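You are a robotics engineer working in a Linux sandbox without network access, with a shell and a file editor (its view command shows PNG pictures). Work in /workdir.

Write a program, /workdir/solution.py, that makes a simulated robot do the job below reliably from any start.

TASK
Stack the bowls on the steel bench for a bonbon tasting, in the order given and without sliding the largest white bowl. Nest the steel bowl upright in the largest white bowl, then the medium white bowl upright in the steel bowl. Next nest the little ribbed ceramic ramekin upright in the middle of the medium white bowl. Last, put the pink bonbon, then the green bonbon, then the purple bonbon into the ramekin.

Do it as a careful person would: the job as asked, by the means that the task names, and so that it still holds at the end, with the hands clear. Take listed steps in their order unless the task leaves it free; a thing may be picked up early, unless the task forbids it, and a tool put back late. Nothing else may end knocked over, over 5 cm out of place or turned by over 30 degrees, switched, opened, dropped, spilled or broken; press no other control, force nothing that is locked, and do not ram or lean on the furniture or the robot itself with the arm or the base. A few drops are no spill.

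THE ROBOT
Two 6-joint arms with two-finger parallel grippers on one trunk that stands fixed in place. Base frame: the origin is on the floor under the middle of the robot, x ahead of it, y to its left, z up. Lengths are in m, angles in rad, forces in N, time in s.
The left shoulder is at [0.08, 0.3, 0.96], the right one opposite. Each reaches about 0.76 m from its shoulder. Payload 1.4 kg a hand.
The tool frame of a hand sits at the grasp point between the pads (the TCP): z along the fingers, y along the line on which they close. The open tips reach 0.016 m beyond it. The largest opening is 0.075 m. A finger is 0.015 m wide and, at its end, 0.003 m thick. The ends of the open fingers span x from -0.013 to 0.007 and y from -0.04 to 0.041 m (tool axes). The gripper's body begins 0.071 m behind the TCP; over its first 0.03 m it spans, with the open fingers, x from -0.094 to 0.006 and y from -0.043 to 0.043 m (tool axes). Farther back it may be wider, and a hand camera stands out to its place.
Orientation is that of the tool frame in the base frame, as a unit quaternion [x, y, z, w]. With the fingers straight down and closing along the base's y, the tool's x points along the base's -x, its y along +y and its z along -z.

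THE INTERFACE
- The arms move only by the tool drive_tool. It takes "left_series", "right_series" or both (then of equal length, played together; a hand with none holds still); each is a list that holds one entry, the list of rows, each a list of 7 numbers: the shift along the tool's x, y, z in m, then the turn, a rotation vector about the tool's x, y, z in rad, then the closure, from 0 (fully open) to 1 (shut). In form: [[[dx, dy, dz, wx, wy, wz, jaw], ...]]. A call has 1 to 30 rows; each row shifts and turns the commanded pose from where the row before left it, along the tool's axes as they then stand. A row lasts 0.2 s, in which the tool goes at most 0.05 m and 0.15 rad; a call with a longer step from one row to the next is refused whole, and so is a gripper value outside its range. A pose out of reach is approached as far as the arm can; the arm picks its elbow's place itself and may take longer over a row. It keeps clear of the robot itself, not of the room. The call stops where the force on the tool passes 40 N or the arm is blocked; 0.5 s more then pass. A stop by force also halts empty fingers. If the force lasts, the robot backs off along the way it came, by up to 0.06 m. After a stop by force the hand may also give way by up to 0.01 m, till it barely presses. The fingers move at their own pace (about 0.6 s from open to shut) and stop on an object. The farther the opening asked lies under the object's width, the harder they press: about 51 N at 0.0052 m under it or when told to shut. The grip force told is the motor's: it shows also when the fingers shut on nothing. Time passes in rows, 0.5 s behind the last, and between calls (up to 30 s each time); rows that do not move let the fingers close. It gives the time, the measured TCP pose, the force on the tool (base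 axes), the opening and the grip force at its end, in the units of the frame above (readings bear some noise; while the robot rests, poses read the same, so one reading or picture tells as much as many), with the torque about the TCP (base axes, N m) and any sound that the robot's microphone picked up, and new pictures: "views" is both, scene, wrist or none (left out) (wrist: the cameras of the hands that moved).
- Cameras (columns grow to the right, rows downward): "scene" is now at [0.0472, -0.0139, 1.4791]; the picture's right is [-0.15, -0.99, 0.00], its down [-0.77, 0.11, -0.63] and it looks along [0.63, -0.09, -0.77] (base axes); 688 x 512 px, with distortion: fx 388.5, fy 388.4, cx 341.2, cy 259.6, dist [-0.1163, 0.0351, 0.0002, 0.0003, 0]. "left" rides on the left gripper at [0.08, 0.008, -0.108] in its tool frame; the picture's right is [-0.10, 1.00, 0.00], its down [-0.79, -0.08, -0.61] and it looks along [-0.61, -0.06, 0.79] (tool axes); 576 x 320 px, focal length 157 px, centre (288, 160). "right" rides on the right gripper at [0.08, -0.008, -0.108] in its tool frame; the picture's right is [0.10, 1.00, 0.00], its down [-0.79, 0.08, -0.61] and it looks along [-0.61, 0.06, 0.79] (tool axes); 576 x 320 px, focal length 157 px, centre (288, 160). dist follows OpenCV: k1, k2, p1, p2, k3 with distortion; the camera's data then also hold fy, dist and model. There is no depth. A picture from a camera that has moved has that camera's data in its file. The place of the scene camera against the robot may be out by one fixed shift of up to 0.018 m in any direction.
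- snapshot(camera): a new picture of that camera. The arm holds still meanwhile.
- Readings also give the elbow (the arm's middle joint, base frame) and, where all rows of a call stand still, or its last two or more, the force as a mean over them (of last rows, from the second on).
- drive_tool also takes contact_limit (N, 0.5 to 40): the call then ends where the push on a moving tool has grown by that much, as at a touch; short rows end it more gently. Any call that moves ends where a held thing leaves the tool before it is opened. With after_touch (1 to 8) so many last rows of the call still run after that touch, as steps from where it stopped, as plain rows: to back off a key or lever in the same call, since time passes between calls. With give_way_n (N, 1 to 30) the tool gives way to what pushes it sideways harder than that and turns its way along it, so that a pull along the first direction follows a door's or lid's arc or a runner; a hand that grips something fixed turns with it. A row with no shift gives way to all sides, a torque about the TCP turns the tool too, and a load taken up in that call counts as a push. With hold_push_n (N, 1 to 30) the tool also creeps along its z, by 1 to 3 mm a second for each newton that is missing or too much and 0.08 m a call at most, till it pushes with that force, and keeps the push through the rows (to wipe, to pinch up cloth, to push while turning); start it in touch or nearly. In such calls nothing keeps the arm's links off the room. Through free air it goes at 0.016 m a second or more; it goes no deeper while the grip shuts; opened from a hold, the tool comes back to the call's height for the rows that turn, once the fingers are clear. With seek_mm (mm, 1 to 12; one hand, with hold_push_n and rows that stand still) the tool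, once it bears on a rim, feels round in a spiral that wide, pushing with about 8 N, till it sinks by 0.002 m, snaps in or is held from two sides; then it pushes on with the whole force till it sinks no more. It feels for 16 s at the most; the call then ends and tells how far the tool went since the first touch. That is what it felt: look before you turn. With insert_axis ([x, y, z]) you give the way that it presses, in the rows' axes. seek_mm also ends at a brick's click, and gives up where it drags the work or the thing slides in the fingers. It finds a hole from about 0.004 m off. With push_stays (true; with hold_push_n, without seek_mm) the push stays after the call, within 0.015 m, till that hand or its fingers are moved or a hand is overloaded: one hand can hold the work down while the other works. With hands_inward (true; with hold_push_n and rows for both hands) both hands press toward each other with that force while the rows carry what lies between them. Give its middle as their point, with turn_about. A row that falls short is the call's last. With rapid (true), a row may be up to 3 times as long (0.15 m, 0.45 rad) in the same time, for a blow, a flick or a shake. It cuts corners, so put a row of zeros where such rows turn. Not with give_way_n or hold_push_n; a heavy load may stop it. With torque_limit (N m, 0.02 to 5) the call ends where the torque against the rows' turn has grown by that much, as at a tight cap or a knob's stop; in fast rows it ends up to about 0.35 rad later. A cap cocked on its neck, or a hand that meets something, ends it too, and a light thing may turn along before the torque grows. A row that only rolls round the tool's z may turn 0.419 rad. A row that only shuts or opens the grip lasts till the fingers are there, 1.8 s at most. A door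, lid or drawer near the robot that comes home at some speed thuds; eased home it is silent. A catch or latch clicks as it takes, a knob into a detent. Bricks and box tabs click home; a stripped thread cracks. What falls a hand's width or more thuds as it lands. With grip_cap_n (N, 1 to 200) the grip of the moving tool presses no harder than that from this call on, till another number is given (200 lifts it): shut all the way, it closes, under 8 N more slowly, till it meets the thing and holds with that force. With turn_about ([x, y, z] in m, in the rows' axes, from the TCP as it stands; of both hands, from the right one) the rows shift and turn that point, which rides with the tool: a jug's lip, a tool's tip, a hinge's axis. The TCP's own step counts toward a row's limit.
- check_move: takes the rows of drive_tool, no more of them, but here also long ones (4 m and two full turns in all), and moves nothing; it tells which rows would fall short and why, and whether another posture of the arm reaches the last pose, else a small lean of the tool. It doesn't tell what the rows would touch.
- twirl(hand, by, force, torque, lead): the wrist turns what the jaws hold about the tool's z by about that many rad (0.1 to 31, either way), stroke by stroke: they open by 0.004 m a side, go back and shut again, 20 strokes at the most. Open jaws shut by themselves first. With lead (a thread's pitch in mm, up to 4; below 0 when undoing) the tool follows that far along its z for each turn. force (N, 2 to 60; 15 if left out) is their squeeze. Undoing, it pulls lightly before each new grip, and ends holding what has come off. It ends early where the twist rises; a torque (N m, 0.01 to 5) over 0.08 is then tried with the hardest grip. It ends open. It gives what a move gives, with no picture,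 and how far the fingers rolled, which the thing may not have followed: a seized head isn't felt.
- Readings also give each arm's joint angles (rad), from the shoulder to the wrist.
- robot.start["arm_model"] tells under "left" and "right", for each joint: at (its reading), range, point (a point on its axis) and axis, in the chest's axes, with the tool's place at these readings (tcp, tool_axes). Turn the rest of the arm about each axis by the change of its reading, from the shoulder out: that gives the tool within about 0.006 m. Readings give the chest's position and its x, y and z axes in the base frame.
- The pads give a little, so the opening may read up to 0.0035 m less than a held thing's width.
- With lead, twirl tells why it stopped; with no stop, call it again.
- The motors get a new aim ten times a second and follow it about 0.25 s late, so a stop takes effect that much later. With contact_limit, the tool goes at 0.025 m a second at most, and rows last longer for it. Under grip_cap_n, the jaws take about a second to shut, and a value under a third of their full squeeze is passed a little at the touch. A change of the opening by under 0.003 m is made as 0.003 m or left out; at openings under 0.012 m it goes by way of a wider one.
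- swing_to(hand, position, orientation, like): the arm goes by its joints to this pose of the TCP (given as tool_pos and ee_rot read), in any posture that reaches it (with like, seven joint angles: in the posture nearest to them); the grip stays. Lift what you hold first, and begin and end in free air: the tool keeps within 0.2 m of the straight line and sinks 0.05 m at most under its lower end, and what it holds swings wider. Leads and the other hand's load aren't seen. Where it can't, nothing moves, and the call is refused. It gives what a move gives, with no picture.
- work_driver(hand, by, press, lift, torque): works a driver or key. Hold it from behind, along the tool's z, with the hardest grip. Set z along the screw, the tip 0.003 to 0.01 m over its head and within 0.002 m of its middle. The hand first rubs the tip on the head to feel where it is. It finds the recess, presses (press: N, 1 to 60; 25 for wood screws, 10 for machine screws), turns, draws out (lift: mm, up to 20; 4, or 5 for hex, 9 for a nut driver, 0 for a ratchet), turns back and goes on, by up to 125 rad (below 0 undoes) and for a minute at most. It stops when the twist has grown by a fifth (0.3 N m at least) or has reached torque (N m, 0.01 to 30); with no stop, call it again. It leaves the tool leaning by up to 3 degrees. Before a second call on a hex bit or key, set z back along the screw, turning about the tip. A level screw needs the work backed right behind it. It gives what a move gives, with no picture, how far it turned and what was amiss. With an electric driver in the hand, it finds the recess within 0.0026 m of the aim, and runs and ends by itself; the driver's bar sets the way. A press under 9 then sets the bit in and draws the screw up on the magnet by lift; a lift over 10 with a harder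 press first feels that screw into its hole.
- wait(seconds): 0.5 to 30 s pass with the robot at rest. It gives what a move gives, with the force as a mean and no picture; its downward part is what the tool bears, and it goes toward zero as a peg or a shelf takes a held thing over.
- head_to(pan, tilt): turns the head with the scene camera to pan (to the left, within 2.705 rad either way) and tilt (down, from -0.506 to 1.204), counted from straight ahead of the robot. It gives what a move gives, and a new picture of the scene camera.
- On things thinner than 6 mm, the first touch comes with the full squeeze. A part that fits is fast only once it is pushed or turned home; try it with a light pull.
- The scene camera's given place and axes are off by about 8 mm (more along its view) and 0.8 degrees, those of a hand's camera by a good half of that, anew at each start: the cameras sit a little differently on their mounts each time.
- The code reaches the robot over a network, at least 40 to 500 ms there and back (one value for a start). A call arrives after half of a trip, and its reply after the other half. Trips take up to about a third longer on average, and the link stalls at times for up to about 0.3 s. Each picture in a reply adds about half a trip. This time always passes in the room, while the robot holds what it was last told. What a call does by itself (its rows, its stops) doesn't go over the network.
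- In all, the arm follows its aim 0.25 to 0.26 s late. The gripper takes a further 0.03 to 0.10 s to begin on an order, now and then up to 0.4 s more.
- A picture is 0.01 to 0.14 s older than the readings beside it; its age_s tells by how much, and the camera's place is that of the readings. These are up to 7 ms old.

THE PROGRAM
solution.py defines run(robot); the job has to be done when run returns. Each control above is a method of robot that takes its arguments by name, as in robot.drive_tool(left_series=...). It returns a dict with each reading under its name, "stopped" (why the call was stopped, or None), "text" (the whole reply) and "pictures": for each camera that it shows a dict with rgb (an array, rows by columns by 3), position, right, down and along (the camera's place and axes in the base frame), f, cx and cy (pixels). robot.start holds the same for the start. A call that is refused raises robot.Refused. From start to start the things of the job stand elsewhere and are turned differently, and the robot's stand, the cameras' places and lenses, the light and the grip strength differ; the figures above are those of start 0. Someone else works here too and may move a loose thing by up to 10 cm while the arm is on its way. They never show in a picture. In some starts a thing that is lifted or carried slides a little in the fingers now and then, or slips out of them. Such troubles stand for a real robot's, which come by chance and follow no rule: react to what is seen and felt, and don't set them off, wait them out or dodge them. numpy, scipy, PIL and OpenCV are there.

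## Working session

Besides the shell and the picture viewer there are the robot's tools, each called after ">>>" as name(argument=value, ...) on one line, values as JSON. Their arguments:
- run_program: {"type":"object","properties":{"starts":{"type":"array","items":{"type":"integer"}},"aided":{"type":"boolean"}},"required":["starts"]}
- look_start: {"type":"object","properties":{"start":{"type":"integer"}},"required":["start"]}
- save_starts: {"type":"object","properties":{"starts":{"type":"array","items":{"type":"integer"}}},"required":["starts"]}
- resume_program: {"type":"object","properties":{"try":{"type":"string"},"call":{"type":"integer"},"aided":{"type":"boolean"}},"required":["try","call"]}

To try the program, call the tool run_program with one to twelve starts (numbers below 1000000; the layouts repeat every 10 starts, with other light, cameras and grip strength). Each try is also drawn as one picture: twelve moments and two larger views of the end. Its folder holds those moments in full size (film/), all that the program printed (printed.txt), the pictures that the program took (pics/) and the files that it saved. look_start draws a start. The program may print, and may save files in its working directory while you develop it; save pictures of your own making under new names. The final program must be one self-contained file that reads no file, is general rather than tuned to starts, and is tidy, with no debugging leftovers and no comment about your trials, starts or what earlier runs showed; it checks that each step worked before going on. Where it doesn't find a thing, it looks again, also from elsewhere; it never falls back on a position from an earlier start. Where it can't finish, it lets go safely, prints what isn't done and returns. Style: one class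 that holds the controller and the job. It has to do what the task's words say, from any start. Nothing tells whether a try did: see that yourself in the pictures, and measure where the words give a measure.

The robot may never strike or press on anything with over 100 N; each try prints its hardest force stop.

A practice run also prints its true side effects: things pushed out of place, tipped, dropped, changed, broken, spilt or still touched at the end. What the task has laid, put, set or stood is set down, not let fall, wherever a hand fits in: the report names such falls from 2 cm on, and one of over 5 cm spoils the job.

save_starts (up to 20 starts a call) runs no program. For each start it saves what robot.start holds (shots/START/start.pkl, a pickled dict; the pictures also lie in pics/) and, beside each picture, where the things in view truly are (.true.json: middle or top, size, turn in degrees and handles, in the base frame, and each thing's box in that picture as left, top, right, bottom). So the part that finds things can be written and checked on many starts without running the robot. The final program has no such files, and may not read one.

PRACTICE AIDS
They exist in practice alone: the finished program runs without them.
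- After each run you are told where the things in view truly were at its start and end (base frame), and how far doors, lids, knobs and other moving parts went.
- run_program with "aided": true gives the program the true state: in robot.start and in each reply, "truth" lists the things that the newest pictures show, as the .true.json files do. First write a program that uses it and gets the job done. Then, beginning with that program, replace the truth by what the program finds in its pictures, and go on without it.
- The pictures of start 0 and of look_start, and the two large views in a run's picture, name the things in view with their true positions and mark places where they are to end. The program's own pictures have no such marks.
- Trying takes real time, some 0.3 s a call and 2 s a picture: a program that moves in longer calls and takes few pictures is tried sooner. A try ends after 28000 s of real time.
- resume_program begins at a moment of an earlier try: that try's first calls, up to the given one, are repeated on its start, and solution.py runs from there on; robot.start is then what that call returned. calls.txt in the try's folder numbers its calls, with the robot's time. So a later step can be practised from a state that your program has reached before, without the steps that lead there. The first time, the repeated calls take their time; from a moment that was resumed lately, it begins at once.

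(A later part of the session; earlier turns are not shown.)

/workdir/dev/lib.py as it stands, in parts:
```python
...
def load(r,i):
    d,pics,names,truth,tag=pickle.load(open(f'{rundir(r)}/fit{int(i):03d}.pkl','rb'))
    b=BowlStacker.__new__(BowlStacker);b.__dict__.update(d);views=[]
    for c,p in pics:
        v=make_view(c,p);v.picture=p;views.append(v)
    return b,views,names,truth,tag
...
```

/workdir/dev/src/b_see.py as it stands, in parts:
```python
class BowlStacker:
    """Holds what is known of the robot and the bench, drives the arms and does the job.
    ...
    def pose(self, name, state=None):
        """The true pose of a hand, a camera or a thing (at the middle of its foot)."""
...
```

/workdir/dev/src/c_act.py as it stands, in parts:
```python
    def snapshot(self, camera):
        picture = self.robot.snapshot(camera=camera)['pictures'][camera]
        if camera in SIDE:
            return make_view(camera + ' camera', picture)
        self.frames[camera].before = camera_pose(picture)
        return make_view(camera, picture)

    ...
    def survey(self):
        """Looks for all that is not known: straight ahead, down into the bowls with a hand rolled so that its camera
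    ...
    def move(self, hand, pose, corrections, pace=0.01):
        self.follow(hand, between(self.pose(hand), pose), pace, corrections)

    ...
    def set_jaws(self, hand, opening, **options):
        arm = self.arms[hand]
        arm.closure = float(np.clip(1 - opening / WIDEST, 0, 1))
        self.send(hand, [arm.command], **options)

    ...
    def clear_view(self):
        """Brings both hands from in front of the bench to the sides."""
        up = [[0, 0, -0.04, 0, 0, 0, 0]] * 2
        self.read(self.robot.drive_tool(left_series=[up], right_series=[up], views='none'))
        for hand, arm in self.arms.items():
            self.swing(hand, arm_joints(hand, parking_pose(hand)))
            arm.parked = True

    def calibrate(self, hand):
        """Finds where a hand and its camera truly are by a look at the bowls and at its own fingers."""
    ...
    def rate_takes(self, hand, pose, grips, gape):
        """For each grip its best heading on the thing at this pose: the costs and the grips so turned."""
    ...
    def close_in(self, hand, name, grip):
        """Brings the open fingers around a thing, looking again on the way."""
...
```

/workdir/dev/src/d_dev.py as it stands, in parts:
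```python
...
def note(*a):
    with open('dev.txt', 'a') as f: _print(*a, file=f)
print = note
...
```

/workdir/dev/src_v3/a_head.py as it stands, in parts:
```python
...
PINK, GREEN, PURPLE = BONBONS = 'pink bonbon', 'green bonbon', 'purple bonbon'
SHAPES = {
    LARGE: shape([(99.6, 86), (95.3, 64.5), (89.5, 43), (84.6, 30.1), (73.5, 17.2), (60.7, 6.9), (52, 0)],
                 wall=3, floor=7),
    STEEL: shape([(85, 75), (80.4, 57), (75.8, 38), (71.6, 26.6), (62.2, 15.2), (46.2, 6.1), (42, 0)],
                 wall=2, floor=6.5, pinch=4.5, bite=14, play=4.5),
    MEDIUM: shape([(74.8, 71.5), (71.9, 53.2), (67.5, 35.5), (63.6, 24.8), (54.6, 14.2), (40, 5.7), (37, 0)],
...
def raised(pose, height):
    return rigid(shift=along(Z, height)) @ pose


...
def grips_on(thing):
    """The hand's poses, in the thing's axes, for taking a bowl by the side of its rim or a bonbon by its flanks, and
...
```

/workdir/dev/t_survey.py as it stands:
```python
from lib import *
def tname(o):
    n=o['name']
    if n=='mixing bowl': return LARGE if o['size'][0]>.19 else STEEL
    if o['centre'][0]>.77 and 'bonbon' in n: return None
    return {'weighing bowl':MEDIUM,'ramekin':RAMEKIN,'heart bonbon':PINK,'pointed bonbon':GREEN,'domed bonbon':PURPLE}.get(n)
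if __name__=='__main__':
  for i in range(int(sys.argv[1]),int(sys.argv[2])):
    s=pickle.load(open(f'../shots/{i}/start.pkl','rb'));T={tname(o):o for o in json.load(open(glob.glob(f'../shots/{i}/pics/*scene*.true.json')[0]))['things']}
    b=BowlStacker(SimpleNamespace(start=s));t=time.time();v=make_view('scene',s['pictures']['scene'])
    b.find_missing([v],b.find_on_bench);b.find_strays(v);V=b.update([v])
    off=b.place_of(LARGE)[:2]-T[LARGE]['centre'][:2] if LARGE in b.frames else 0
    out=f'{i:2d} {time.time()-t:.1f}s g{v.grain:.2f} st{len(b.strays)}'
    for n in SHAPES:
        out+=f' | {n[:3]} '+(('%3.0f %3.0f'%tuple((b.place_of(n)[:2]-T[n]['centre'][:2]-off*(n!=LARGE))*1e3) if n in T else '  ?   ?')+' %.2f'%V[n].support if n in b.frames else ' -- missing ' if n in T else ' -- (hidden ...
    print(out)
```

```bash
cd /workdir/runs; for s in 21 22 23 26 27 29; do grep -h "TRIAL\|ERR" 017_start$s/dev.txt | sed "s/TRIAL /$s /; s/ l pitch//; s/ to 25.3//; s/tilt [0-9]* //; s/lost /L/; s/ d \(\S*\) \S* \(\S*\)/ d\1,\2/"; done | awk '{b=($3<28)?1:($3<37)?2:3; print b,$0}' | sort -k3,3 -k1,1n -k8,8g | awk '{ $1="";$5="";$6="";$7=""; print}' | sed 's/  */ /g' | awk '{if(NF>17){$(NF-1)="";$(NF-2)="";$(NF-3)=""};print}' | sed 's/  */ /g; s/ lift//; s/ mv//' | cut -c1-100
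```

```text
ERR The left in row 1 (left hand): the held thing left the tool; the commanded pose is one
ERR The left in row 1 (left hand): the held thing left the tool; the commanded pose is one
ERR The left in row 1 (left hand): the held thing left the tool; the commanded pose is one
ERR The left in row 1 (left hand): the held thing left the tool; the commanded pose is one
ERR The left in row 1 (left hand): the held thing left the tool; the commanded pose is one
ERR The left in row 1 (left hand): the held thing left the tool; the commanded pose is one
ERR The left in row 2 (left hand): the held thing left the tool; the commanded pose is one
ERR The left in row 3 (left hand): the held thing left the tool; the commanded pose is one
ERR The left in row 3 (left hand): the held thing left the tool; the commanded pose is one
 21 gre 29 -9.0 0.7 3.0 d-0.6,0.3 0 0 0 0 L1 o 28.1/2.3 28.1/2.4
22 gre 29 -5.5 0.4 4.7 d-0.5,-0.0 0 9 18 1 L0 o 27.1/3.1 27.1/4.0
23 gre 29 -3.3 1.4 5.8 d-0.1,-0.0 0 7 17 0 L0 o 27.6/2.3 26.4/5.1
 27 gre 29 1.8 0.8 3.3 d0.1,-0.3 -3 0 0 0 L0 o 25.7/0.7 25.7/0.1
 23 gre 29 2.2 1.0 6.8 d0.0,-0.1 0 0 0 0 L0 o 26.0/0.7 26.0/0.0
23 gre 38 -7.2 -0.0 2.3 d-0.3,-0.0 1 13 16 0 L0 o 24.4/3.4 24.4/2.0
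29 gre 47 -7.2 1.8 2.8 d-0.3,0.5 0 7 17 0 L0 o 27.5/4.9 27.5/4.9
21 gre 38 -6.6 -0.5 0.6 d-0.9,0.2 -0 10 23 1 L0 o 27.0/3.6 27.0/2.9
21 gre 44 -6.1 -0.4 2.0 d-0.1,0.1 0 8 18 0 L0 o 27.3/4.0 27.3/4.5
29 gre 38 -5.7 -0.2 2.8 d-0.2,-0.0 0 10 11 0 L0 o 27.5/3.2 27.2/2.8
27 gre 44 -5.5 0.1 1.4 d-0.5,-0.1 -0 9 15 1 L0 o 27.3/2.8 27.3/2.8
22 gre 38 -4.6 -1.8 3.0 d0.4,-0.1 -0 8 21 1 L0 o 27.1/4.6 27.1/4.5
22 gre 44 -4.2 0.1 3.6 d-0.0,0.1 -0 6 18 0 L0 o 27.1/4.7 27.1/4.2
27 gre 38 -3.5 -0.7 2.7 d0.3,-0.2 0 8 17 0 L0 o 27.0/3.9 27.0/4.1
27 gre 38 -3.4 0.0 2.5 d-0.4,0.0 1 10 15 1 L0 o 27.6/2.6 27.6/2.0
21 gre 44 -3.0 0.6 1.0 d-0.1,0.1 0 12 16 1 L0 o 27.0/3.8 27.0/3.3
 22 gre 38 -1.6 1.0 3.7 d0.4,0.1 -4 0 0 0 L0 o 26.1/0.1 26.1/0.2
21 gre 44 -1.1 -0.8 1.6 d-0.4,-0.5 -0 8 18 1 L0 o 26.7/5.0 26.4/4.5
 23 gre 44 -0.8 -0.1 3.7 d0.1,0.1 -1 0 0 0 L0 o 24.8/0.0 24.8/0.0
22 gre 38 -0.7 -0.2 3.6 d-0.2,-0.2 -0 6 16 0 L0 o 27.1/3.7 27.1/3.8
29 gre 47 -0.7 2.9 2.1 d0.1,0.0 -0 6 13 1 L0 o 27.5/5.2 27.5/5.4
23 gre 44 -0.5 -1.3 3.3 d-0.2,-0.0 -2 7 17 0 L0 o 24.8/4.7 24.4/4.2
29 gre 47 -0.5 1.9 3.2 d0.1,0.2 -1 3 3 1 L0 27.2/2.8
27 gre 44 -0.1 -0.4 2.5 d-0.1,0.1 -0 9 15 1 L0 o 26.7/2.6 26.7/2.7
 22 gre 44 0.5 1.6 2.7 d0.5,0.0 -1 0 0 0 L0 o 26.1/0.1 26.1/0.1
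 29 gre 47 1.5 2.4 3.1 d0.4,0.1 -11 0 0 0 L0 o 15.8/0.6 25.7/0.0
 23 gre 38 1.8 1.2 2.0 d0.2,-0.0 0 0 0 0 L0 o 26.4/0.9 26.4/1.2
 23 pur 23 -7.8 -0.4 5.4 d0.3,0.1 0 0 0 0 L0 o 26.4/0.0 26.4/0.3
22 pur 23 -7.4 1.4 3.7 d-0.6,1.6 2 0 0 0 L0 26.4/0.1
23 pur 23 -7.4 -0.9 4.8 d0.4,0.5 1 11 16 0 L0 o 26.8/2.8 26.8/3.6
29 pur 23 -6.8 0.8 3.4 d-0.2,3.5 2 10 21 0 L0 o STOP 24.8/3.3 24.8/2.6
27 pur 23 -5.7 0.3 5.2 d-0.1,0.0 0 4 4 0 L0 26.7/5.2
 23 pur 23 -5.5 0.7 5.9 d-0.3,0.3 1 0 0 0 L0 o 26.4/2.1 26.4/0.1
29 pur 23 -4.8 -1.2 5.7 d-1.0,0.1 1 12 13 0 L0 o 27.0/5.1 27.0/4.7
29 pur 23 -4.3 0.5 1.5 d0.1,0.4 1 13 16 0 L0 o 27.0/2.9 27.0/3.2
27 pur 23 -3.8 1.0 3.8 d-0.0,0.4 1 7 15 1 L0 o 27.3/4.2 27.3/4.6
23 pur 23 -3.0 0.8 5.2 d-0.5,0.7 -0 0 0 0 L0 26.4/0.0
29 pur 23 -2.9 0.3 2.7 d-0.1,0.2 0 8 19 1 L0 o 27.2/3.7 27.2/3.8
 29 pur 23 -2.9 1.1 2.5 d0.2,0.5 0 1 1 0 L1 o 27.5/2.8 27.5/3.0
22 pur 23 -1.3 0.4 4.2 d-1.3,-0.0 0 13 20 0 L0 o 26.7/4.1 26.7/4.8
22 pur 23 -0.9 0.7 1.8 d-3.8,-0.2 -3 13 15 1 L0 o 26.7/4.3 26.7/3.8
 27 pur 26 -0.6 -0.9 5.9 d0.4,-0.1 -6 0 0 0 L0 o 22.9/0.1 25.7/0.1
 23 pur 23 0.8 -0.4 5.9 d-0.5,-0.2 -2 0 0 0 L0 o 26.0/0.2 26.0/0.1
 27 pur 26 0.9 -0.4 4.1 d0.2,0.6 -2 1 1 0 L0 o 24.2/0.9 24.2/0.9
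23 pur 23 1.1 0.6 5.1 d-0.7,0.5 -1 14 16 1 L0 o 24.8/2.7 24.8/1.8
22 pur 23 2.8 0.5 3.5 d-0.5,-0.1 -1 11 19 0 L0 o 26.7/4.6 26.7/4.3
 21 pur 32 -9.0 0.2 2.3 d-0.3,-0.2 2 0 0 0 L0 o 23.2/1.2 26.1/0.1
27 pur 32 -8.2 -0.1 3.2 d1.4,1.2 4 11 17 0 L0 o STOP 24.2/3.1 24.2/2.4
21 pur 32 -8.1 -0.1 3.8 d0.3,0.7 4 0 0 0 L0 26.4/0.0
23 pur 32 -8.0 -0.2 3.0 d0.3,0.9 4 10 15 0 L0 o 24.0/4.2 23.6/3.3
22 pur 32 -7.9 1.2 2.8 d-0.4,0.7 2 0 0 0 L0 25.1/0.0
 21 pur 32 -7.6 0.3 3.2 d-1.7,0.5 0 0 0 0 L1 o 25.5/2.2 25.5/1.7
26 pur 32 -7.2 -0.9 3.8 d0.3,1.5 5 16 0 0 L0 o 24.1/2.6 23.8/0.0
27 pur 32 -6.7 -0.3 2.5 d1.3,2.0 3 1 1 0 L0 24.2/1.5
27 pur 32 -6.7 0.7 2.5 d0.3,0.7 6 0 0 0 L0 26.4/0.1
27 pur 32 -5.2 0.7 2.8 d0.1,0.1 2 7 19 0 L0 o 26.7/2.5 26.7/2.8
 21 pur 32 -4.8 1.2 2.9 d0.1,0.1 1 1 1 0 L1 o 27.3/3.3 27.3/2.8
 23 pur 32 -3.6 -1.1 3.9 d-0.4,0.7 1 1 1 1 L1 o 29.6/2.4 25.6/14.7
22 pur 32 -3.2 1.5 3.5 d-0.2,-0.0 2 9 20 1 L0 o 27.1/2.7 27.1/3.0
22 pur 32 -2.5 1.7 2.6 d0.9,-0.1 0 12 20 1 L0 o 27.1/4.6 27.1/3.4
 21 pur 35 -1.2 -1.0 2.3 d1.4,1.0 -3 0 0 0 L0 o 24.1/1.5 24.1/1.1
27 pur 32 -1.2 0.3 2.4 d-0.3,0.3 1 8 17 0 L0 o 27.3/5.2 27.0/4.2
 23 pur 32 -1.0 -0.8 2.4 d0.5,-0.1 0 0 0 0 L0 o 25.6/0.5 25.6/0.9
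 22 pur 32 -0.9 0.6 3.7 d0.4,0.3 -2 0 0 0 L0 o 25.7/0.7 25.7/1.4
23 pur 32 -0.8 -0.3 3.4 d-0.1,0.1 0 0 0 0 L0 24.8/0.1
29 pur 32 -0.1 1.3 1.3 d1.1,4.0 3 14 21 0 L0 o STOP 24.5/3.4 24.5/3.2
29 pur 32 0.4 -1.1 3.0 d-0.4,0.1 -0 11 17 0 L0 o 26.7/4.2 26.7/3.7
29 pur 32 1.4 0.2 1.7 d-0.6,4.0 3 15 22 1 L0 o STOP 24.5/3.3 24.5/3.7
 21 pur 35 2.3 0.3 2.2 d-0.3,-0.3 -2 0 0 0 L0 o 26.1/0.0 26.4/0.0
 21 pur 35 2.7 1.7 2.1 d0.1,-0.3 -3 0 0 0 L0 o 23.8/1.5 23.8/1.2
22 pur 38 -7.5 -0.4 3.2 d0.8,2.6 4 0 0 0 L0 26.4/0.1
 22 pur 38 -6.6 0.8 3.0 d-1.2,0.2 7 0 0 0 L0 o 23.8/0.1 23.8/0.0
 23 pur 38 -4.7 1.8 2.4 d0.1,-0.1 7 0 0 0 L0 o 25.6/0.1 25.6/0.1
 22 pur 38 -4.5 1.2 3.2 d-0.5,0.6 5 0 0 0 L0 o 24.1/1.2 24.1/1.1
29 pur 38 -4.3 0.2 2.6 d-0.5,0.7 4 0 0 0 L0 24.0/0.0
27 pur 38 -3.6 2.3 2.8 d-0.4,0.0 0 12 18 0 L0 o 26.7/4.3 26.7/4.5
 29 pur 38 -3.0 -0.9 2.2 d-0.6,-0.0 3 0 0 0 L0 o 25.3/1.1 25.3/0.2
26 pur 38 -2.9 0.2 3.5 d0.3,0.5 0 10 15 0 L0 o 27.1/4.7 27.1/4.2
21 pur 38 -2.8 1.6 2.7 d0.3,0.2 0 11 17 0 L0 o 27.3/3.8 27.0/3.8
21 pur 38 -2.6 -1.0 2.6 d-0.1,0.1 1 12 12 1 L0 o 27.3/5.1 27.3/4.4
21 pur 38 -1.1 -1.9 2.7 d-0.0,0.5 1 8 14 1 L0 o 26.4/5.3 26.4/4.8
27 pur 38 0.8 -0.3 3.0 d1.0,2.1 0 16 18 0 L0 o STOP 24.8/8.1 24.8/7.9
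 21 pur 38 0.9 1.8 3.4 d-0.1,-0.3 -4 0 0 0 L0 o 23.8/0.2 23.8/0.2
27 pur 38 1.1 -0.7 1.4 d0.0,0.1 -1 10 15 0 L0 o 27.6/4.5 27.3/4.6
```

```bash
cd /workdir/dev; cat > hf.py <<'EOF'
from t_survey import *
import re,glob,os
# high forces on bonbons, with what came before
tot={}
for run in map(int,sys.argv[1:]):
  for d in sorted(glob.glob(f'/workdir/runs/{run:03d}_start*')):
    if not os.path.exists(d+'/log.pkl'): continue
    L=pickle.load(open(d+'/log.pkl','rb'));s=d.split('start')[1]
    for h in 'left','right':
        cap=200;prev=75;seq=None;seqs=[]
        for i,(n,kw,r) in enumerate(L):
            if h+'_series' in kw:
                cap=kw.get('grip_cap_n',cap);cl=(1-kw[h+'_series'][0][-1][6])*75
                if cl<prev-1 and 11<cl<27 and (cl!=18) and abs(cl-18)>.1: seq=[f'r{run} s{s} #{i+1} {h[0]} cap {cap} to {cl:.1f}:',[]];seqs.append(seq)
                elif cl>prev+1: seq=None
                prev=cl
                if seq: seq[1].append((r[h+'_opening']*1e3,r[h+'_gripper_force'],bool(r['stopped'])))
        for a,b in seqs:
            k=a.split(' cap ')[1];t=tot.setdefault((run,k),[0,0,0]);t[0]+=1;t[1]+=max(x[1] for x in b)>2;t[2]+=max(x[1] for x in b)>8
            if max(x[1] for x in b)>8 and run!=15: print(a,' '.join(f'{o:.1f}/{f:.1f}'+'!'*st for o,f,st in b[:6]))
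print(tot)
EOF
python hf.py 13 14 17
```

```text
r13 s3 #257 l cap 6 to 20.0: 24.6/13.9 25.2/6.8 25.2/6.7 20.1/0.1! 20.1/0.1
r13 s3 #155 r cap 6 to 12.0: 27.3/7.5 27.3/7.2 27.3/8.1 27.3/7.1 27.3/7.2 27.3/7.5
r13 s5 #144 r cap 6 to 12.0: 26.9/7.8 26.9/7.3 26.9/8.1 26.9/8.0 26.9/7.9 26.9/7.9
r13 s8 #221 l cap 6 to 20.0: 26.4/11.5 26.0/10.4 26.0/9.9 26.0/10.4 26.0/9.9 26.0/10.4
r13 s8 #334 l cap 6 to 20.0: 23.6/14.0 23.2/3.4 23.2/3.3 23.2/3.1 23.2/2.8 23.2/2.7
r14 s10 #208 l cap 3.5 to 23.0: 22.1/11.8! 22.1/12.0
r14 s12 #25 l cap 6 to 23.0: 25.2/11.1 25.6/7.8 25.6/7.6 25.6/7.3 25.6/6.8
r14 s13 #265 l cap 3.5 to 23.0: 24.5/10.1 23.0/0.1! 23.0/0.1
r14 s18 #25 l cap 6 to 23.0: 25.8/9.5 25.8/9.1 25.8/9.2 25.8/9.2 25.8/9.0
r17 s21 #364 l cap 4 to 25.3: 20.9/15.0 25.5/0.1!
r17 s23 #194 l cap 4 to 25.3: 29.6/2.4 25.6/14.7 25.6/0.1! 25.6/0.0
r17 s27 #179 l cap 4 to 25.3: 24.8/8.1! 24.8/8.0 24.8/8.4 24.8/8.0 24.8/8.4 24.8/8.1
{(13, '6 to 20.0:'): [33, 25, 3], (13, '6 to 12.0:'): [10, 10, 2], (14, '2 to 23.0:'): [34, 22, 0], (14, '3.5 to 23.0:'): [32, 21, 2], (14, '6 to 23.0:'): [32, 17, 2], (17, '4 to 25.3:'): [91, 64, 3]}
```

```bash
cd /workdir/runs; tail -3 014_start13/printed.txt; grep -l broken */printed.txt */calls.txt 2>/dev/null | head; grep -h "TRIAL\|ERR" 017_start23/dev.txt | sed "s/TRIAL //; s/ l pitch//; s/ to 25.3//; s/tilt [0-9]* //; s/lost /L/; s/ d \(\S*\) \S* \(\S*\)/ d\1,\2/" | cut -c1-140
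```

```text
pur 32 e -1 rel -0.8 -0.3 3.4 d-0.1,0.1 mv 0 lift 0 0 0 L0 o 38.4/2.6 38.4/2.5 24.8/0.1
pur 23 e 1 rel 0.8 -0.4 5.9 d-0.5,-0.2 mv -2 lift 0 0 0 L0 o 26.0/0.2 26.0/0.1
pur 23 e -7 rel -7.4 -0.9 4.8 d0.4,0.5 mv 1 lift 11 16 0 L0 o 26.8/2.8 26.8/2.9 26.8/3.7 26.8/3.4 26.8/3.6
gre 29 e -3 rel -3.3 1.4 5.8 d-0.1,-0.0 mv 0 lift 7 17 0 L0 o 27.6/2.3 27.6/2.7 26.4/5.7 26.4/5.9 26.4/5.1
gre 44 e -1 rel -0.5 -1.3 3.3 d-0.2,-0.0 mv -2 lift 7 17 0 L0 o 24.8/4.7 24.4/4.3 24.4/4.0 24.4/4.2 24.4/4.2
pur 23 e 1 rel 1.1 0.6 5.1 d-0.7,0.5 mv -1 lift 14 16 1 L0 o 24.8/2.7 24.8/2.2 24.8/1.9 24.8/1.8 24.8/1.8
pur 32 e -7 rel -8.0 -0.2 3.0 d0.3,0.9 mv 4 lift 10 15 0 L0 o 24.0/4.2 23.6/2.9 23.6/3.3 23.6/3.6 23.6/3.3
pur 38 e -5 rel -4.7 1.8 2.4 d0.1,-0.1 mv 7 lift 0 0 0 L0 o 25.6/0.1 25.6/0.1
pur 32 e -3 rel -3.6 -1.1 3.9 d-0.4,0.7 mv 1 lift 1 1 1 L1 o 29.6/2.4 25.6/14.7
gre 44 e -1 rel -0.8 -0.1 3.7 d0.1,0.1 mv -1 lift 0 0 0 L0 o 24.8/0.0 24.8/0.0
gre 29 e 1 rel 2.2 1.0 6.8 d0.0,-0.1 mv 0 lift 0 0 0 L0 o 26.0/0.7 26.0/0.0
pur 23 e -7 rel -7.8 -0.4 5.4 d0.3,0.1 mv 0 lift 0 0 0 L0 o 26.4/0.0 26.4/0.3
pur 23 e -5 rel -5.5 0.7 5.9 d-0.3,0.3 mv 1 lift 0 0 0 L0 o 26.4/2.1 26.4/0.1
pur 23 e -3 rel -3.0 0.8 5.2 d-0.5,0.7 mv -0 lift 0 0 0 L0 o 26.8/2.4 26.8/2.2 26.4/0.0
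pur 32 e -1 rel -1.0 -0.8 2.4 d0.5,-0.1 mv 0 lift 0 0 0 L0 o 25.6/0.5 25.6/0.9
gre 38 e 1 rel 1.8 1.2 2.0 d0.2,-0.0 mv 0 lift 0 0 0 L0 o 26.4/0.9 26.4/1.2
gre 38 e -7 rel -7.2 -0.0 2.3 d-0.3,-0.0 mv 1 lift 13 16 0 L0 o 24.4/3.4 24.4/2.6 24.4/2.2 24.4/2.7 24.4/2.0
```

```bash
cd /workdir/dev; cat > /tmp/k.py <<'EOF'
from t_survey import *
from collections import Counter
for d in '017_start23','015_start29','015_start22','013_start5':
    L=pickle.load(open(f'/workdir/runs/{d}/log.pkl','rb'))
    keys=Counter(k for n,kw,r in L for k in r)
    print(d,[ (k,c) for k,c in keys.items() if c<100])
    sz={}
    for i,(n,kw,r) in enumerate(L):
        for o in r.get('truth',[]):
            if tname(o) in BONBONS:
                sig=(tuple(sorted(o)),tuple(o['size']))
                if sz.get(tname(o))!=sig: print('  ',i+1,tname(o),sig); sz[tname(o)]=sig
L=pickle.load(open(f'/workdir/runs/017_start23/log.pkl','rb'))
print(L[194][2]['text'][:1200])
EOF
PYTHONPATH=. python /tmp/k.py | cut -c1-260 | head -60
```

```text
Traceback (most recent call last):
  File "/tmp/k.py", line 1, in <module>
    from t_survey import *
  File "/workdir/dev/t_survey.py", line 1, in <module>
    from lib import *
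  File "/workdir/dev/lib.py", line 3, in <module>
    exec(open('/workdir/dev/src/a_head.py').read()+open('/workdir/dev/src/b_see.py').read()+open('/workdir/dev/src/c_act.py').read())
    ~~~~^^^^^^^^^^^^^^^^^^^^^^^^^^^^^^^^^^^^^^^^^^^^^^^^^^^^^^^^^^^^^^^^^^^^^^^^^^^^^^^^^^^^^^^^^^^^^^^^^^^^^^^^^^^^^^^^^^^^^^^^^^^^^
  File "<string>", line 11, in <module>
ModuleNotFoundError: No module named 'cv2'
```

```bash
cd /workdir/dev; echo "PYTHONPATH=$PYTHONPATH"; cp /tmp/k.py k.py; python k.py | cut -c1-260 | head -60
```

```text
017_start23 [("right joints allow a turn about the tool's z of", 1), ('left_mean force', 97), ('right_mean force', 97), ('stopped in row 3 (left hand)', 1)]
   1 pink bonbon (('centre', 'foot_top_z', 'name', 'size', 'tilt', 'yaw'), (0.032, 0.029, 0.015))
   1 green bonbon (('centre', 'foot_top_z', 'name', 'size', 'tilt', 'yaw'), (0.031, 0.031, 0.024))
   1 purple bonbon (('centre', 'foot_top_z', 'name', 'size', 'tilt', 'yaw'), (0.031, 0.031, 0.019))
015_start29 [("right joints allow a turn about the tool's z of", 1), ('left_mean force', 95), ('right_mean force', 95), ('stopped in row 1 (left hand)', 3)]
   1 pink bonbon (('centre', 'foot_top_z', 'name', 'size', 'tilt', 'yaw'), (0.032, 0.029, 0.015))
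   1 green bonbon (('centre', 'foot_top_z', 'name', 'size', 'tilt', 'yaw'), (0.031, 0.031, 0.024))
   1 purple bonbon (('centre', 'foot_top_z', 'name', 'size', 'tilt', 'yaw'), (0.031, 0.031, 0.019))
015_start22 [("right joints allow a turn about the tool's z of", 1), ('left_mean force', 99), ('right_mean force', 99), ('stopped in row 1 (left hand)', 2)]
   1 pink bonbon (('centre', 'foot_top_z', 'name', 'size', 'tilt', 'yaw'), (0.032, 0.029, 0.015))
   1 green bonbon (('centre', 'foot_top_z', 'name', 'size', 'tilt', 'yaw'), (0.031, 0.031, 0.024))
   1 purple bonbon (('centre', 'foot_top_z', 'name', 'size', 'tilt', 'yaw'), (0.031, 0.031, 0.019))
013_start5 [("left joints allow a turn about the tool's z of", 90), ("right joints allow a turn about the tool's z of", 90), ('left_mean force', 31), ('right_mean force', 31)]
   1 pink bonbon (('centre', 'foot_top_z', 'name', 'size', 'tilt', 'yaw'), (0.032, 0.029, 0.015))
   1 green bonbon (('centre', 'foot_top_z', 'name', 'size', 'tilt', 'yaw'), (0.031, 0.031, 0.024))
   1 purple bonbon (('centre', 'foot_top_z', 'name', 'size', 'tilt', 'yaw'), (0.031, 0.031, 0.019))
time: 242.2
left_tool_pos: [0.5129, 0.1257, 0.9136]
left_ee_rot: [0.554, 0.787, -0.168, 0.213]
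left_ft_force: [-3.1, -0.2, 0.2]
left_mean force: [-0.2, 0.11, 3.15]
left_ft_torque: [0.01, -0.08, 0.0]
left_opening: 0.0256
left_gripper_force: 14.7
left_joint angles: [0.279, 0.672, 0.0, 1.211, 0.941, 1.115, -0.874]
left_elbow: [0.2369, 0.2489, 1.1668]
right_tool_pos: [0.2494, -0.5498, 1.1002]
right_ee_rot: [0.368, 0.893, -0.1, 0.238]
right_ft_force: [-0.5, 0.4, 0.4]
right_mean force: [-0.14, 0.05, -0.03]
right_ft_torque: [-0.04, 0.06, 0.04]
right_opening: 0.0752
right_gripper_force: 0.0
right_joint angles: [-0.942, -0.059, 0.0, 1.433, 1.251, 1.496, -0.141]
right_elbow: [0.0618, -0.303, 1.2239]
left joints allow a turn about the tool's z of: [1.047, -2.967]
chest position: [-0.0003, -0.0002, 0.9601]
chest axes: [[1.0, 0.0, 0.0001], [0.0, 1.0, 0.0], [-0.0001, 0.0, 1.0]]
head pan, tilt: [0.0, 0.75]
```

```bash
cd /workdir/dev; cat > ../solution.py <<'EOF'
import numpy as np
def run(robot):
    f = open('dev.txt', 'w')
    def show(tag, r): print(tag, {k: v for k, v in r.items() if k in ('time', 'taken', 'left_opening', 'left_gripper_force')}, repr(r['text'][:160]), file=f)
    show('drive', robot.drive_tool(left_series=[[[0, 0, -0.04, 0, 0, 0, 0]]], views='none'))
    show('check', robot.check_move(left_series=[[[0, 0, -0.01, 0, 0, 0, 0]]]))
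    show('snap', robot.snapshot(camera='left'))
    for i in range(3): show('head', robot.head_to(pan=0, tilt=0.75))
    for i in range(2): show('wait', robot.wait(seconds=0.5))
    for i in range(3): show('still', robot.drive_tool(left_series=[[[0, 0, 0, 0, 0, 0, 0]]], views='none'))
    for i in range(3): show('right', robot.drive_tool(right_series=[[[0, 0, 0, 0, 0, 0, 0]]], views='none'))
    for i in range(2): show('snap', robot.snapshot(camera='left'))
    f.close()
EOF
```

```text
(no output)
```

>>> run_program(starts=[23], aided=true)

```text
start 23: the program ran to its end; ended at 12 s after 16 calls; force stops 0; side effects: none; picture: runs/018_start23/film.png
truly, at the start (base frame, m): mixing bowl middle [0.675, -0.392, 0.938], turned 83.0 degrees; mixing bowl middle [0.584, -0.062, 0.943], turned 102.0 degrees; weighing bowl middle [0.64, 0.16, 0.935], turned 0.0 degrees; ramekin middle [0.587, 0.397, 0.923], turned -20.0 degrees; heart bonbon middle [0.601, -0.262, 0.907], turned 163.0 degrees; pointed bonbon middle [0.599, 0.286, 0.912], turned 10.0 degrees; domed bonbon middle [0.518, 0.139, 0.909], turned 81.0 degrees; round bonbon middle [0.6, 0.48, 0.91], turned 0.0 degrees; domed bonbon middle [0.829, 0.385, 0.913], turned -100.0 degrees; open gift box middle [0.84, 0.23, 0.916], turned -90.0 degrees
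truly, at the end (base frame, m): mixing bowl middle [0.675, -0.392, 0.938], turned 83.0 degrees; mixing bowl middle [0.584, -0.062, 0.943], turned 102.0 degrees; weighing bowl middle [0.64, 0.16, 0.935], turned 0.0 degrees; ramekin middle [0.587, 0.397, 0.923], turned -20.0 degrees; heart bonbon middle [0.601, -0.262, 0.907], turned 163.0 degrees; pointed bonbon middle [0.599, 0.286, 0.912], turned 10.0 degrees; domed bonbon middle [0.518, 0.139, 0.909], turned 81.0 degrees; round bonbon middle [0.6, 0.48, 0.91], turned 0.0 degrees; domed bonbon middle [0.829, 0.385, 0.913], turned -100.0 degrees; open gift box middle [0.84, 0.23, 0.916], turned -90.0 degrees
```

```bash
cd /workdir/runs; cat 018_start23/dev.txt | cut -c1-200
```

```text
drive {'time': 0.8, 'left_opening': 0.0752, 'left_gripper_force': 0.0} 'time: 0.8\nleft_tool_pos: [0.3954, 0.2989, 0.9223]\nleft_ee_rot: [0.005, 1.0, 0.003, -0.011]\nleft_ft_force: [2.5, -0.7, -2.3]\n
check {} 'every row is in reach'
snap {'taken': ''} 'taken'
head {'time': 2.2, 'left_opening': 0.0752, 'left_gripper_force': 0.1} 'time: 2.2\nleft_tool_pos: [0.3954, 0.2989, 0.9224]\nleft_ee_rot: [0.005, 1.0, 0.003, -0.011]\nleft_ft_force: [1.5, -0.7, -1.5]\nl
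head {'time': 3.4, 'left_opening': 0.0752, 'left_gripper_force': 0.0} 'time: 3.4\nleft_tool_pos: [0.3955, 0.2989, 0.9225]\nleft_ee_rot: [0.005, 1.0, 0.003, -0.011]\nleft_ft_force: [1.8, -0.3, -1.2]\nl
head {'time': 4.6, 'left_opening': 0.0752, 'left_gripper_force': 0.2} 'time: 4.6\nleft_tool_pos: [0.3955, 0.2989, 0.9226]\nleft_ee_rot: [0.005, 1.0, 0.003, -0.011]\nleft_ft_force: [0.9, -0.2, -1.6]\nl
wait {'time': 5.8, 'left_opening': 0.0752, 'left_gripper_force': 0.0} 'time: 5.8\nleft_tool_pos: [0.3955, 0.2989, 0.9226]\nleft_ee_rot: [0.005, 1.0, 0.003, -0.011]\nleft_ft_force: [0.8, 0.0, -1.7]\nle
wait {'time': 6.9, 'left_opening': 0.0752, 'left_gripper_force': 0.0} 'time: 6.9\nleft_tool_pos: [0.3956, 0.2989, 0.9227]\nleft_ee_rot: [0.005, 1.0, 0.003, -0.011]\nleft_ft_force: [1.1, 0.3, -1.0]\nle
still {'time': 7.7, 'left_opening': 0.0752, 'left_gripper_force': 0.0} 'time: 7.7\nleft_tool_pos: [0.3956, 0.2989, 0.9227]\nleft_ee_rot: [0.005, 1.0, 0.003, -0.01]\nleft_ft_force: [1.6, 0.9, -1.7]\nle
still {'time': 8.5, 'left_opening': 0.0752, 'left_gripper_force': 0.0} 'time: 8.5\nleft_tool_pos: [0.3956, 0.2989, 0.9228]\nleft_ee_rot: [0.005, 1.0, 0.003, -0.01]\nleft_ft_force: [2.0, -0.5, -1.6]\nl
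still {'time': 9.3, 'left_opening': 0.0752, 'left_gripper_force': 0.1} 'time: 9.3\nleft_tool_pos: [0.3957, 0.2989, 0.9228]\nleft_ee_rot: [0.005, 1.0, 0.003, -0.01]\nleft_ft_force: [0.2, -0.3, -1.1]\nl
right {'time': 10.2, 'left_opening': 0.0752, 'left_gripper_force': 0.0} 'time: 10.2\nleft_tool_pos: [0.3954, 0.2989, 0.923]\nleft_ee_rot: [0.005, 1.0, 0.003, -0.01]\nleft_ft_force: [0.5, 0.1, -2.0]\nl
right {'time': 11.0, 'left_opening': 0.0752, 'left_gripper_force': 0.0} 'time: 11.0\nleft_tool_pos: [0.3954, 0.2989, 0.923]\nleft_ee_rot: [0.005, 1.0, 0.003, -0.01]\nleft_ft_force: [1.6, -0.8, -1.3]\n
right {'time': 11.8, 'left_opening': 0.0752, 'left_gripper_force': 0.1} 'time: 11.8\nleft_tool_pos: [0.3954, 0.2989, 0.9231]\nleft_ee_rot: [0.005, 1.0, 0.003, -0.01]\nleft_ft_force: [1.6, -0.1, -1.4]\
snap {'taken': ''} 'taken'
snap {'taken': ''} 'taken'
```

```bash
cd /workdir/dev; cat > src/x_exp2.py <<'EOF'

class Exp(Dev):
    def update(s, views, hands=()): return BowlStacker.update(s, views, hands)
    def work(s):
        s.clear_view(); s.survey(); hand, name = 'right', PINK; arm = s.arms[hand]
        s.calibrate(hand)
        grips, lean = grips_on(SHAPES[name]); c, g = s.rate_takes(hand, s.pose(name), grips, 0.046); g = g[(c + 0.2 * np.arange(len(c))).argmin()]
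        s.set_jaws(hand, 0.046); s.close_in(hand, name, g)
        s.move(hand, raised(s.pose(name) @ g, 0.002), 2)
        s.set_jaws(hand, 0.02, grip_cap_n=3); w = arm.opening * 1e3; note('W', w, arm.squeeze); s.set_jaws(hand, 0.04)
        R = s.robot; sg = [1]
        def rows(mm, n, tiny):
            out = []
            for _ in range(n):
                sg[0] *= -1; out.append([0, 0, 0, 0, 0, 0.002 * sg[0] * tiny, 1 - mm / 75])
            return out
        rd = lambda r: f"{r['right_opening'] * 1e3:.1f}/{r['right_gripper_force']:.1f}" + '!' * bool(r['stopped'])
        for rep in range(3):
            for n in range(1, 7):
                for cap, to, start in (4, w - 2, 40), (2, w - 2, 40), (4, 0, 40), (2, 0, 40), (1, 0, 40), (200, w - 0.5, w + 4.5):
                    r0 = R.drive_tool(right_series=[rows(start + (rep - 1) * (cap < 200), 1, 0)], views='none')
                    r = R.drive_tool(right_series=[rows(to, n, 1)], views='none', grip_cap_n=cap); r2 = R.wait(seconds=1.2)
                    note(f"M cap {cap} to {'w' if to else 0} n {n} dt {r['time'] - r0['time']:.1f} {rd(r0)} {rd(r)} {rd(r2)}")
        s.set_jaws(hand, 0.046)
Dev = Exp
EOF
cat src/a_head.py src/b_see.py src/c_act.py src/d_dev.py src/x_exp2.py > ../solution.py; python -m py_compile ../solution.py; rm -rf ../__pycache__
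```

```text
(no output)
```

>>> run_program(starts=[23,22,29], aided=true)

```text
start 23: the program ran to its end; ended at 494 s after 354 calls; force stops 0; side effects: bonbon rose broken; picture: runs/019_start23/film.png
truly, at the start (base frame, m): mixing bowl middle [0.675, -0.392, 0.938], turned 83.0 degrees; mixing bowl middle [0.584, -0.062, 0.943], turned 102.0 degrees; weighing bowl middle [0.64, 0.16, 0.935], turned 0.0 degrees; ramekin middle [0.587, 0.397, 0.923], turned -20.0 degrees; heart bonbon middle [0.601, -0.262, 0.907], turned 163.0 degrees; pointed bonbon middle [0.599, 0.286, 0.912], turned 10.0 degrees; domed bonbon middle [0.518, 0.139, 0.909], turned 81.0 degrees; round bonbon middle [0.6, 0.48, 0.91], turned 0.0 degrees; domed bonbon middle [0.829, 0.385, 0.913], turned -100.0 degrees; open gift box middle [0.84, 0.23, 0.916], turned -90.0 degrees
truly, at the end (base frame, m): mixing bowl middle [0.675, -0.392, 0.938], turned 83.0 degrees; mixing bowl middle [0.584, -0.062, 0.943], turned 102.0 degrees; weighing bowl middle [0.64, 0.16, 0.935], turned 0.0 degrees; ramekin middle [0.587, 0.397, 0.923], turned -20.0 degrees; heart bonbon middle [0.593, -0.264, 0.908], turned 165.0 degrees; pointed bonbon middle [0.599, 0.286, 0.912], turned 10.0 degrees; domed bonbon middle [0.518, 0.139, 0.909], turned 81.0 degrees; chocolate jug middle [0.857, -0.259, 0.955], turned 81.0 degrees; bar mould middle [0.83, 0.0, 0.912], turned -90.0 degrees; round bonbon middle [0.6, 0.48, 0.91], turned 0.0 degrees; button cup middle [1.033, -0.269, 0.955], turned 98.0 degrees; bar mould middle [0.95, 0.0, 0.912], turned -90.0 degrees

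start 22: the program ran to its end; ended at 28 s after 17 calls; force stops 0; side effects: none; picture: runs/019_start22/film.png
truly, at the start (base frame, m): mixing bowl middle [0.687, -0.357, 0.938], turned 92.0 degrees; mixing bowl middle [0.64, -0.06, 0.943], turned 0.0 degrees; weighing bowl middle [0.685, 0.137, 0.935], turned -83.0 degrees; ramekin middle [0.565, 0.283, 0.923], turned 87.0 degrees; heart bonbon middle [0.515, -0.287, 0.907], turned -93.0 degrees; pointed bonbon middle [0.516, 0.179, 0.912], turned 179.0 degrees; domed bonbon middle [0.527, 0.072, 0.909], turned 162.0 degrees; round bonbon middle [0.6, 0.48, 0.91], turned 0.0 degrees; domed bonbon middle [0.829, 0.385, 0.913], turned -100.0 degrees; open gift box middle [0.84, 0.23, 0.916], turned -90.0 degrees
truly, at the end (base frame, m): mixing bowl middle [0.687, -0.357, 0.938], turned 92.0 degrees; mixing bowl middle [0.64, -0.06, 0.943], turned 0.0 degrees; weighing bowl middle [0.685, 0.137, 0.935], turned -83.0 degrees; ramekin middle [0.565, 0.283, 0.923], turned 87.0 degrees; heart bonbon middle [0.526, -0.357, 0.907], turned -94.0 degrees; pointed bonbon middle [0.516, 0.179, 0.912], turned 179.0 degrees; domed bonbon middle [0.527, 0.072, 0.909], turned 162.0 degrees; chocolate jug middle [0.857, -0.259, 0.955], turned 81.0 degrees; round bonbon middle [0.6, 0.48, 0.91], turned 0.0 degrees; bar mould middle [0.83, 0.0, 0.912], turned -90.0 degrees
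 unit(grip[:3, 2] * [1, 1, 0]); m = s.place_of(hand) - (s.pose(name) @ grip)[:3, 3]
    ~~~~~~~~~~~~~~~~^^^^^^^^^^^^^^^^^^
  File "solution.py", line 1188, in close_in
    self.look(hand, name)
    ~~~~~~~~~^^^^^^^^^^^^
  File "solution.py", line 896, in look
    raise RuntimeError(f'The {needed} is not seen where it was expected.')
RuntimeError: The pink bonbon is not seen where it was expected.

start 29: the program ran to its end; ended at 534 s after 352 calls; force stops 0; side effects: bonbon rose broken; picture: runs/019_start29/film.png
truly, at the start (base frame, m): mixing bowl middle [0.648, -0.429, 0.938], turned -72.0 degrees; mixing bowl middle [0.64, -0.11, 0.943], turned 0.0 degrees; weighing bowl middle [0.64, 0.11, 0.935], turned 0.0 degrees; ramekin middle [0.567, 0.324, 0.923], turned 75.0 degrees; heart bonbon middle [0.524, -0.238, 0.907], turned 177.0 degrees; pointed bonbon middle [0.634, 0.218, 0.912], turned -79.0 degrees; domed bonbon middle [0.517, 0.081, 0.909], turned -146.0 degrees; round bonbon middle [0.6, 0.43, 0.91], turned 0.0 degrees; domed bonbon middle [0.829, 0.335, 0.913], turned -100.0 degrees; domed bonbon middle [0.828, 0.397, 0.913], turned -105.0 degrees
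truly, at the end (base frame, m): mixing bowl middle [0.648, -0.429, 0.938], turned -72.0 degrees; mixing bowl middle [0.64, -0.11, 0.943], turned 0.0 degrees; weighing bowl middle [0.64, 0.11, 0.935], turned 0.0 degrees; ramekin middle [0.567, 0.324, 0.923], turned 75.0 degrees; heart bonbon middle [0.522, -0.237, 0.908], turned 179.0 degrees; pointed bonbon middle [0.634, 0.218, 0.912], turned -79.0 degrees; domed bonbon middle [0.517, 0.081, 0.909], turned -146.0 degrees; chocolate jug middle [0.857, -0.309, 0.955], turned 81.0 degrees; bar mould middle [0.83, -0.05, 0.912], turned -90.0 degrees; round bonbon middle [0.6, 0.43, 0.91], turned 0.0 degrees
```

```bash
cd /workdir/runs; grep -h "^W" 019_start*/dev.txt; cat 019_start2[239]/dev.txt | grep "^M" | awk '{k=$3" "$5" n"$7; a[k]=a[k]" "$11; split($12,f,"/"); b[k]=b[k]" "f[2]} END{for(k in a) print k":"a[k]" |"b[k]}' | sort
```

```text
W 28.8 3.7
W 27.799999999999997 3.4
1 0 n1: 28.0/5.3 30.0/0.0 30.8/0.1 29.3/0.2 24.3/0.1 25.0/0.0 | 5.1 5.2 4.5 4.8 5.0 4.4
1 0 n2: 28.0/5.4 27.2/0.0 27.6/0.0 27.8/7.4 26.5/0.1 28.0/0.0 | 4.0 5.8 5.8 4.8 1.1 4.0
1 0 n3: 27.2/5.6 24.0/0.2 24.8/0.1 27.0/5.2 24.0/0.7 23.8/3.4 | 5.6 5.6 4.5 4.7 5.0 1.8
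1 0 n4: 27.2/6.4 23.2/4.0 24.0/3.6 23.5/1.7 27.5/0.1 23.5/3.3 | 4.8 3.2 1.8 0.7 4.6 2.1
1 0 n5: 26.8/5.1 22.8/4.3 22.8/5.5 23.5/0.0 23.8/1.1 23.0/5.6 | 5.1 4.2 4.6 0.8 1.1 4.9
1 0 n6: 27.6/1.4 22.4/5.1 22.8/3.9 22.2/18.2 23.0/3.4 23.0/5.5 | 1.5 5.3 3.9 5.6 3.3 5.2
2 0 n1: 28.0/5.6 24.0/6.7 23.6/7.5 29.0/0.5 24.0/0.5 31.5/0.2 | 5.4 3.5 4.1 5.8 5.3 3.2
2 0 n2: 28.0/4.1 27.2/0.0 27.6/0.1 27.8/9.2 27.5/0.1 28.5/0.1 | 2.3 6.1 5.0 5.2 4.6 2.8
2 0 n3: 27.2/5.7 25.6/0.1 24.8/0.0 27.0/5.5 25.5/0.2 25.5/0.0 | 5.8 3.4 4.7 4.6 3.0 3.6
2 0 n4: 27.2/2.9 23.2/11.1 23.6/5.1 22.5/6.9 23.8/1.1 23.8/8.3 | 3.3 6.0 3.1 5.6 5.8 4.0
2 0 n5: 26.8/5.1 23.2/2.9 23.2/4.9 22.5/5.4 22.5/5.8 23.0/6.4 | 5.2 3.4 4.5 4.7 5.1 5.0
2 0 n6: 27.2/2.6 22.4/5.7 23.2/3.0 23.5/1.5 22.5/5.9 23.0/5.4 | 1.9 5.9 2.7 1.3 5.6 5.2
2 w n1: 28.0/4.3 26.8/7.3 25.6/0.1 29.5/0.1 30.7/0.0 25.0/0.1 | 4.7 0.0 0.1 4.1 0.1 0.0
2 w n2: 28.4/5.3 26.4/0.0 28.8/0.0 27.8/4.1 28.0/0.1 29.0/0.1 | 2.7 0.0 0.2 3.5 0.0 0.0
2 w n3: 27.6/3.8 27.2/0.0 25.2/0.0 27.0/3.3 26.5/0.1 25.0/0.0 | 3.5 0.1 0.0 3.9 0.0 0.2
2 w n4: 27.2/2.4 27.2/0.0 24.8/0.1 26.0/0.1 26.5/0.1 25.5/0.0 | 3.6 0.1 0.0 0.1 0.1 0.2
2 w n5: 26.8/4.3! 27.2/0.0 25.6/0.0 24.5/0.0 26.5/0.1 25.5/0.2 | 4.7 0.1 0.1 0.2 0.1 0.1
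2 w n6: 27.2/1.9 24.8/0.2 25.6/0.0 26.5/0.1 26.7/0.1 24.8/0.1 | 1.6 0.0 0.1 0.0 0.0 0.1
200 w n1: 28.4/0.8 28.4/0.1 28.8/0.1 27.8/3.1 27.5/0.0 27.0/0.0 | 1.2 0.0 0.0 2.8 0.0 0.0
200 w n2: 28.8/0.6 28.4/0.0 28.4/0.0 26.5/6.5 27.5/0.0 27.0/0.0 | 0.7 0.1 0.2 6.1 0.1 0.1
200 w n3: 28.8/0.0 28.4/0.1 28.8/0.0 26.5/6.9 27.5/0.1 27.5/0.1 | 0.0 0.0 0.0 5.9 0.1 0.1
200 w n4: 28.0/1.2 28.0/0.1 28.8/0.1 27.5/0.2 27.5/0.1 27.5/0.0 | 0.5 0.0 0.1 0.2 0.1 0.0
200 w n5: 28.4/0.2 28.8/0.0 28.0/0.1 27.5/0.1 27.8/0.0 27.8/0.0 | 0.1 0.1 0.0 0.1 0.0 0.1
200 w n6: 28.4/0.1 28.4/0.0 28.0/0.1 27.5/0.0 27.0/0.0 27.8/0.0 | 0.1 0.1 0.0 0.0 0.1 0.0
4 0 n1: 28.0/5.1 24.0/1.0 25.6/0.0 30.5/0.0 23.2/4.1 23.8/3.5 | 5.4 6.7 2.9 3.3 2.8 5.7
4 0 n2: 28.0/6.6 25.2/0.1 28.0/0.0 28.5/13.2 27.5/0.0 29.0/0.1 | 4.2 3.4 5.6 5.6 4.9 6.6
4 0 n3: 27.2/6.9 24.4/0.0 23.6/6.6 27.0/5.1 24.0/1.0 23.8/4.6 | 6.4 5.1 3.6 4.5 5.3 2.0
4 0 n4: 26.4/14.0 23.2/3.9 23.6/8.9 22.7/10.8 22.7/6.7 23.8/6.2 | 6.5 3.5 4.8 6.6 5.5 2.5
4 0 n5: 26.8/4.8 22.4/7.2 23.2/3.8 22.5/5.2 22.5/4.9 23.5/13.1 | 4.9 6.6 3.5 4.8 4.6 5.2
4 0 n6: 27.2/3.2 22.4/6.9 22.4/4.5 22.2/6.3 22.2/6.1 22.7/5.2 | 3.0 7.0 5.1 6.2 6.6 5.2
4 w n1: 28.4/4.0 26.4/8.3 32.4/0.1 27.5/4.3 24.5/0.0 25.0/0.0 | 4.5 6.9 0.1 4.3 0.1 0.1
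4 w n2: 28.4/10.9 26.8/0.1 28.8/0.1 27.8/8.9 28.5/0.0 28.0/0.2 | 4.9 0.2 0.1 5.9 0.1 0.2
4 w n3: 27.2/5.9 27.2/0.0 25.2/0.0 27.2/3.8 24.5/0.0 25.0/0.0 | 5.4 0.1 0.1 3.5 0.0 0.0
4 w n4: 26.8/5.2! 27.2/0.1 27.6/0.0 26.5/13.6 26.5/0.0 25.5/0.1 | 5.5 0.1 0.1 0.0 0.2 0.1
4 w n5: 26.8/3.9! 27.2/0.0 25.6/0.1 26.5/0.1 26.5/0.0 25.5/0.0 | 4.2 0.0 0.1 0.1 0.1 0.1
4 w n6: 27.2/3.0 26.8/0.1 25.6/0.1 25.5/0.1 24.8/0.1 24.8/0.0 | 3.5 0.0 0.1 0.0 0.1 0.1
```

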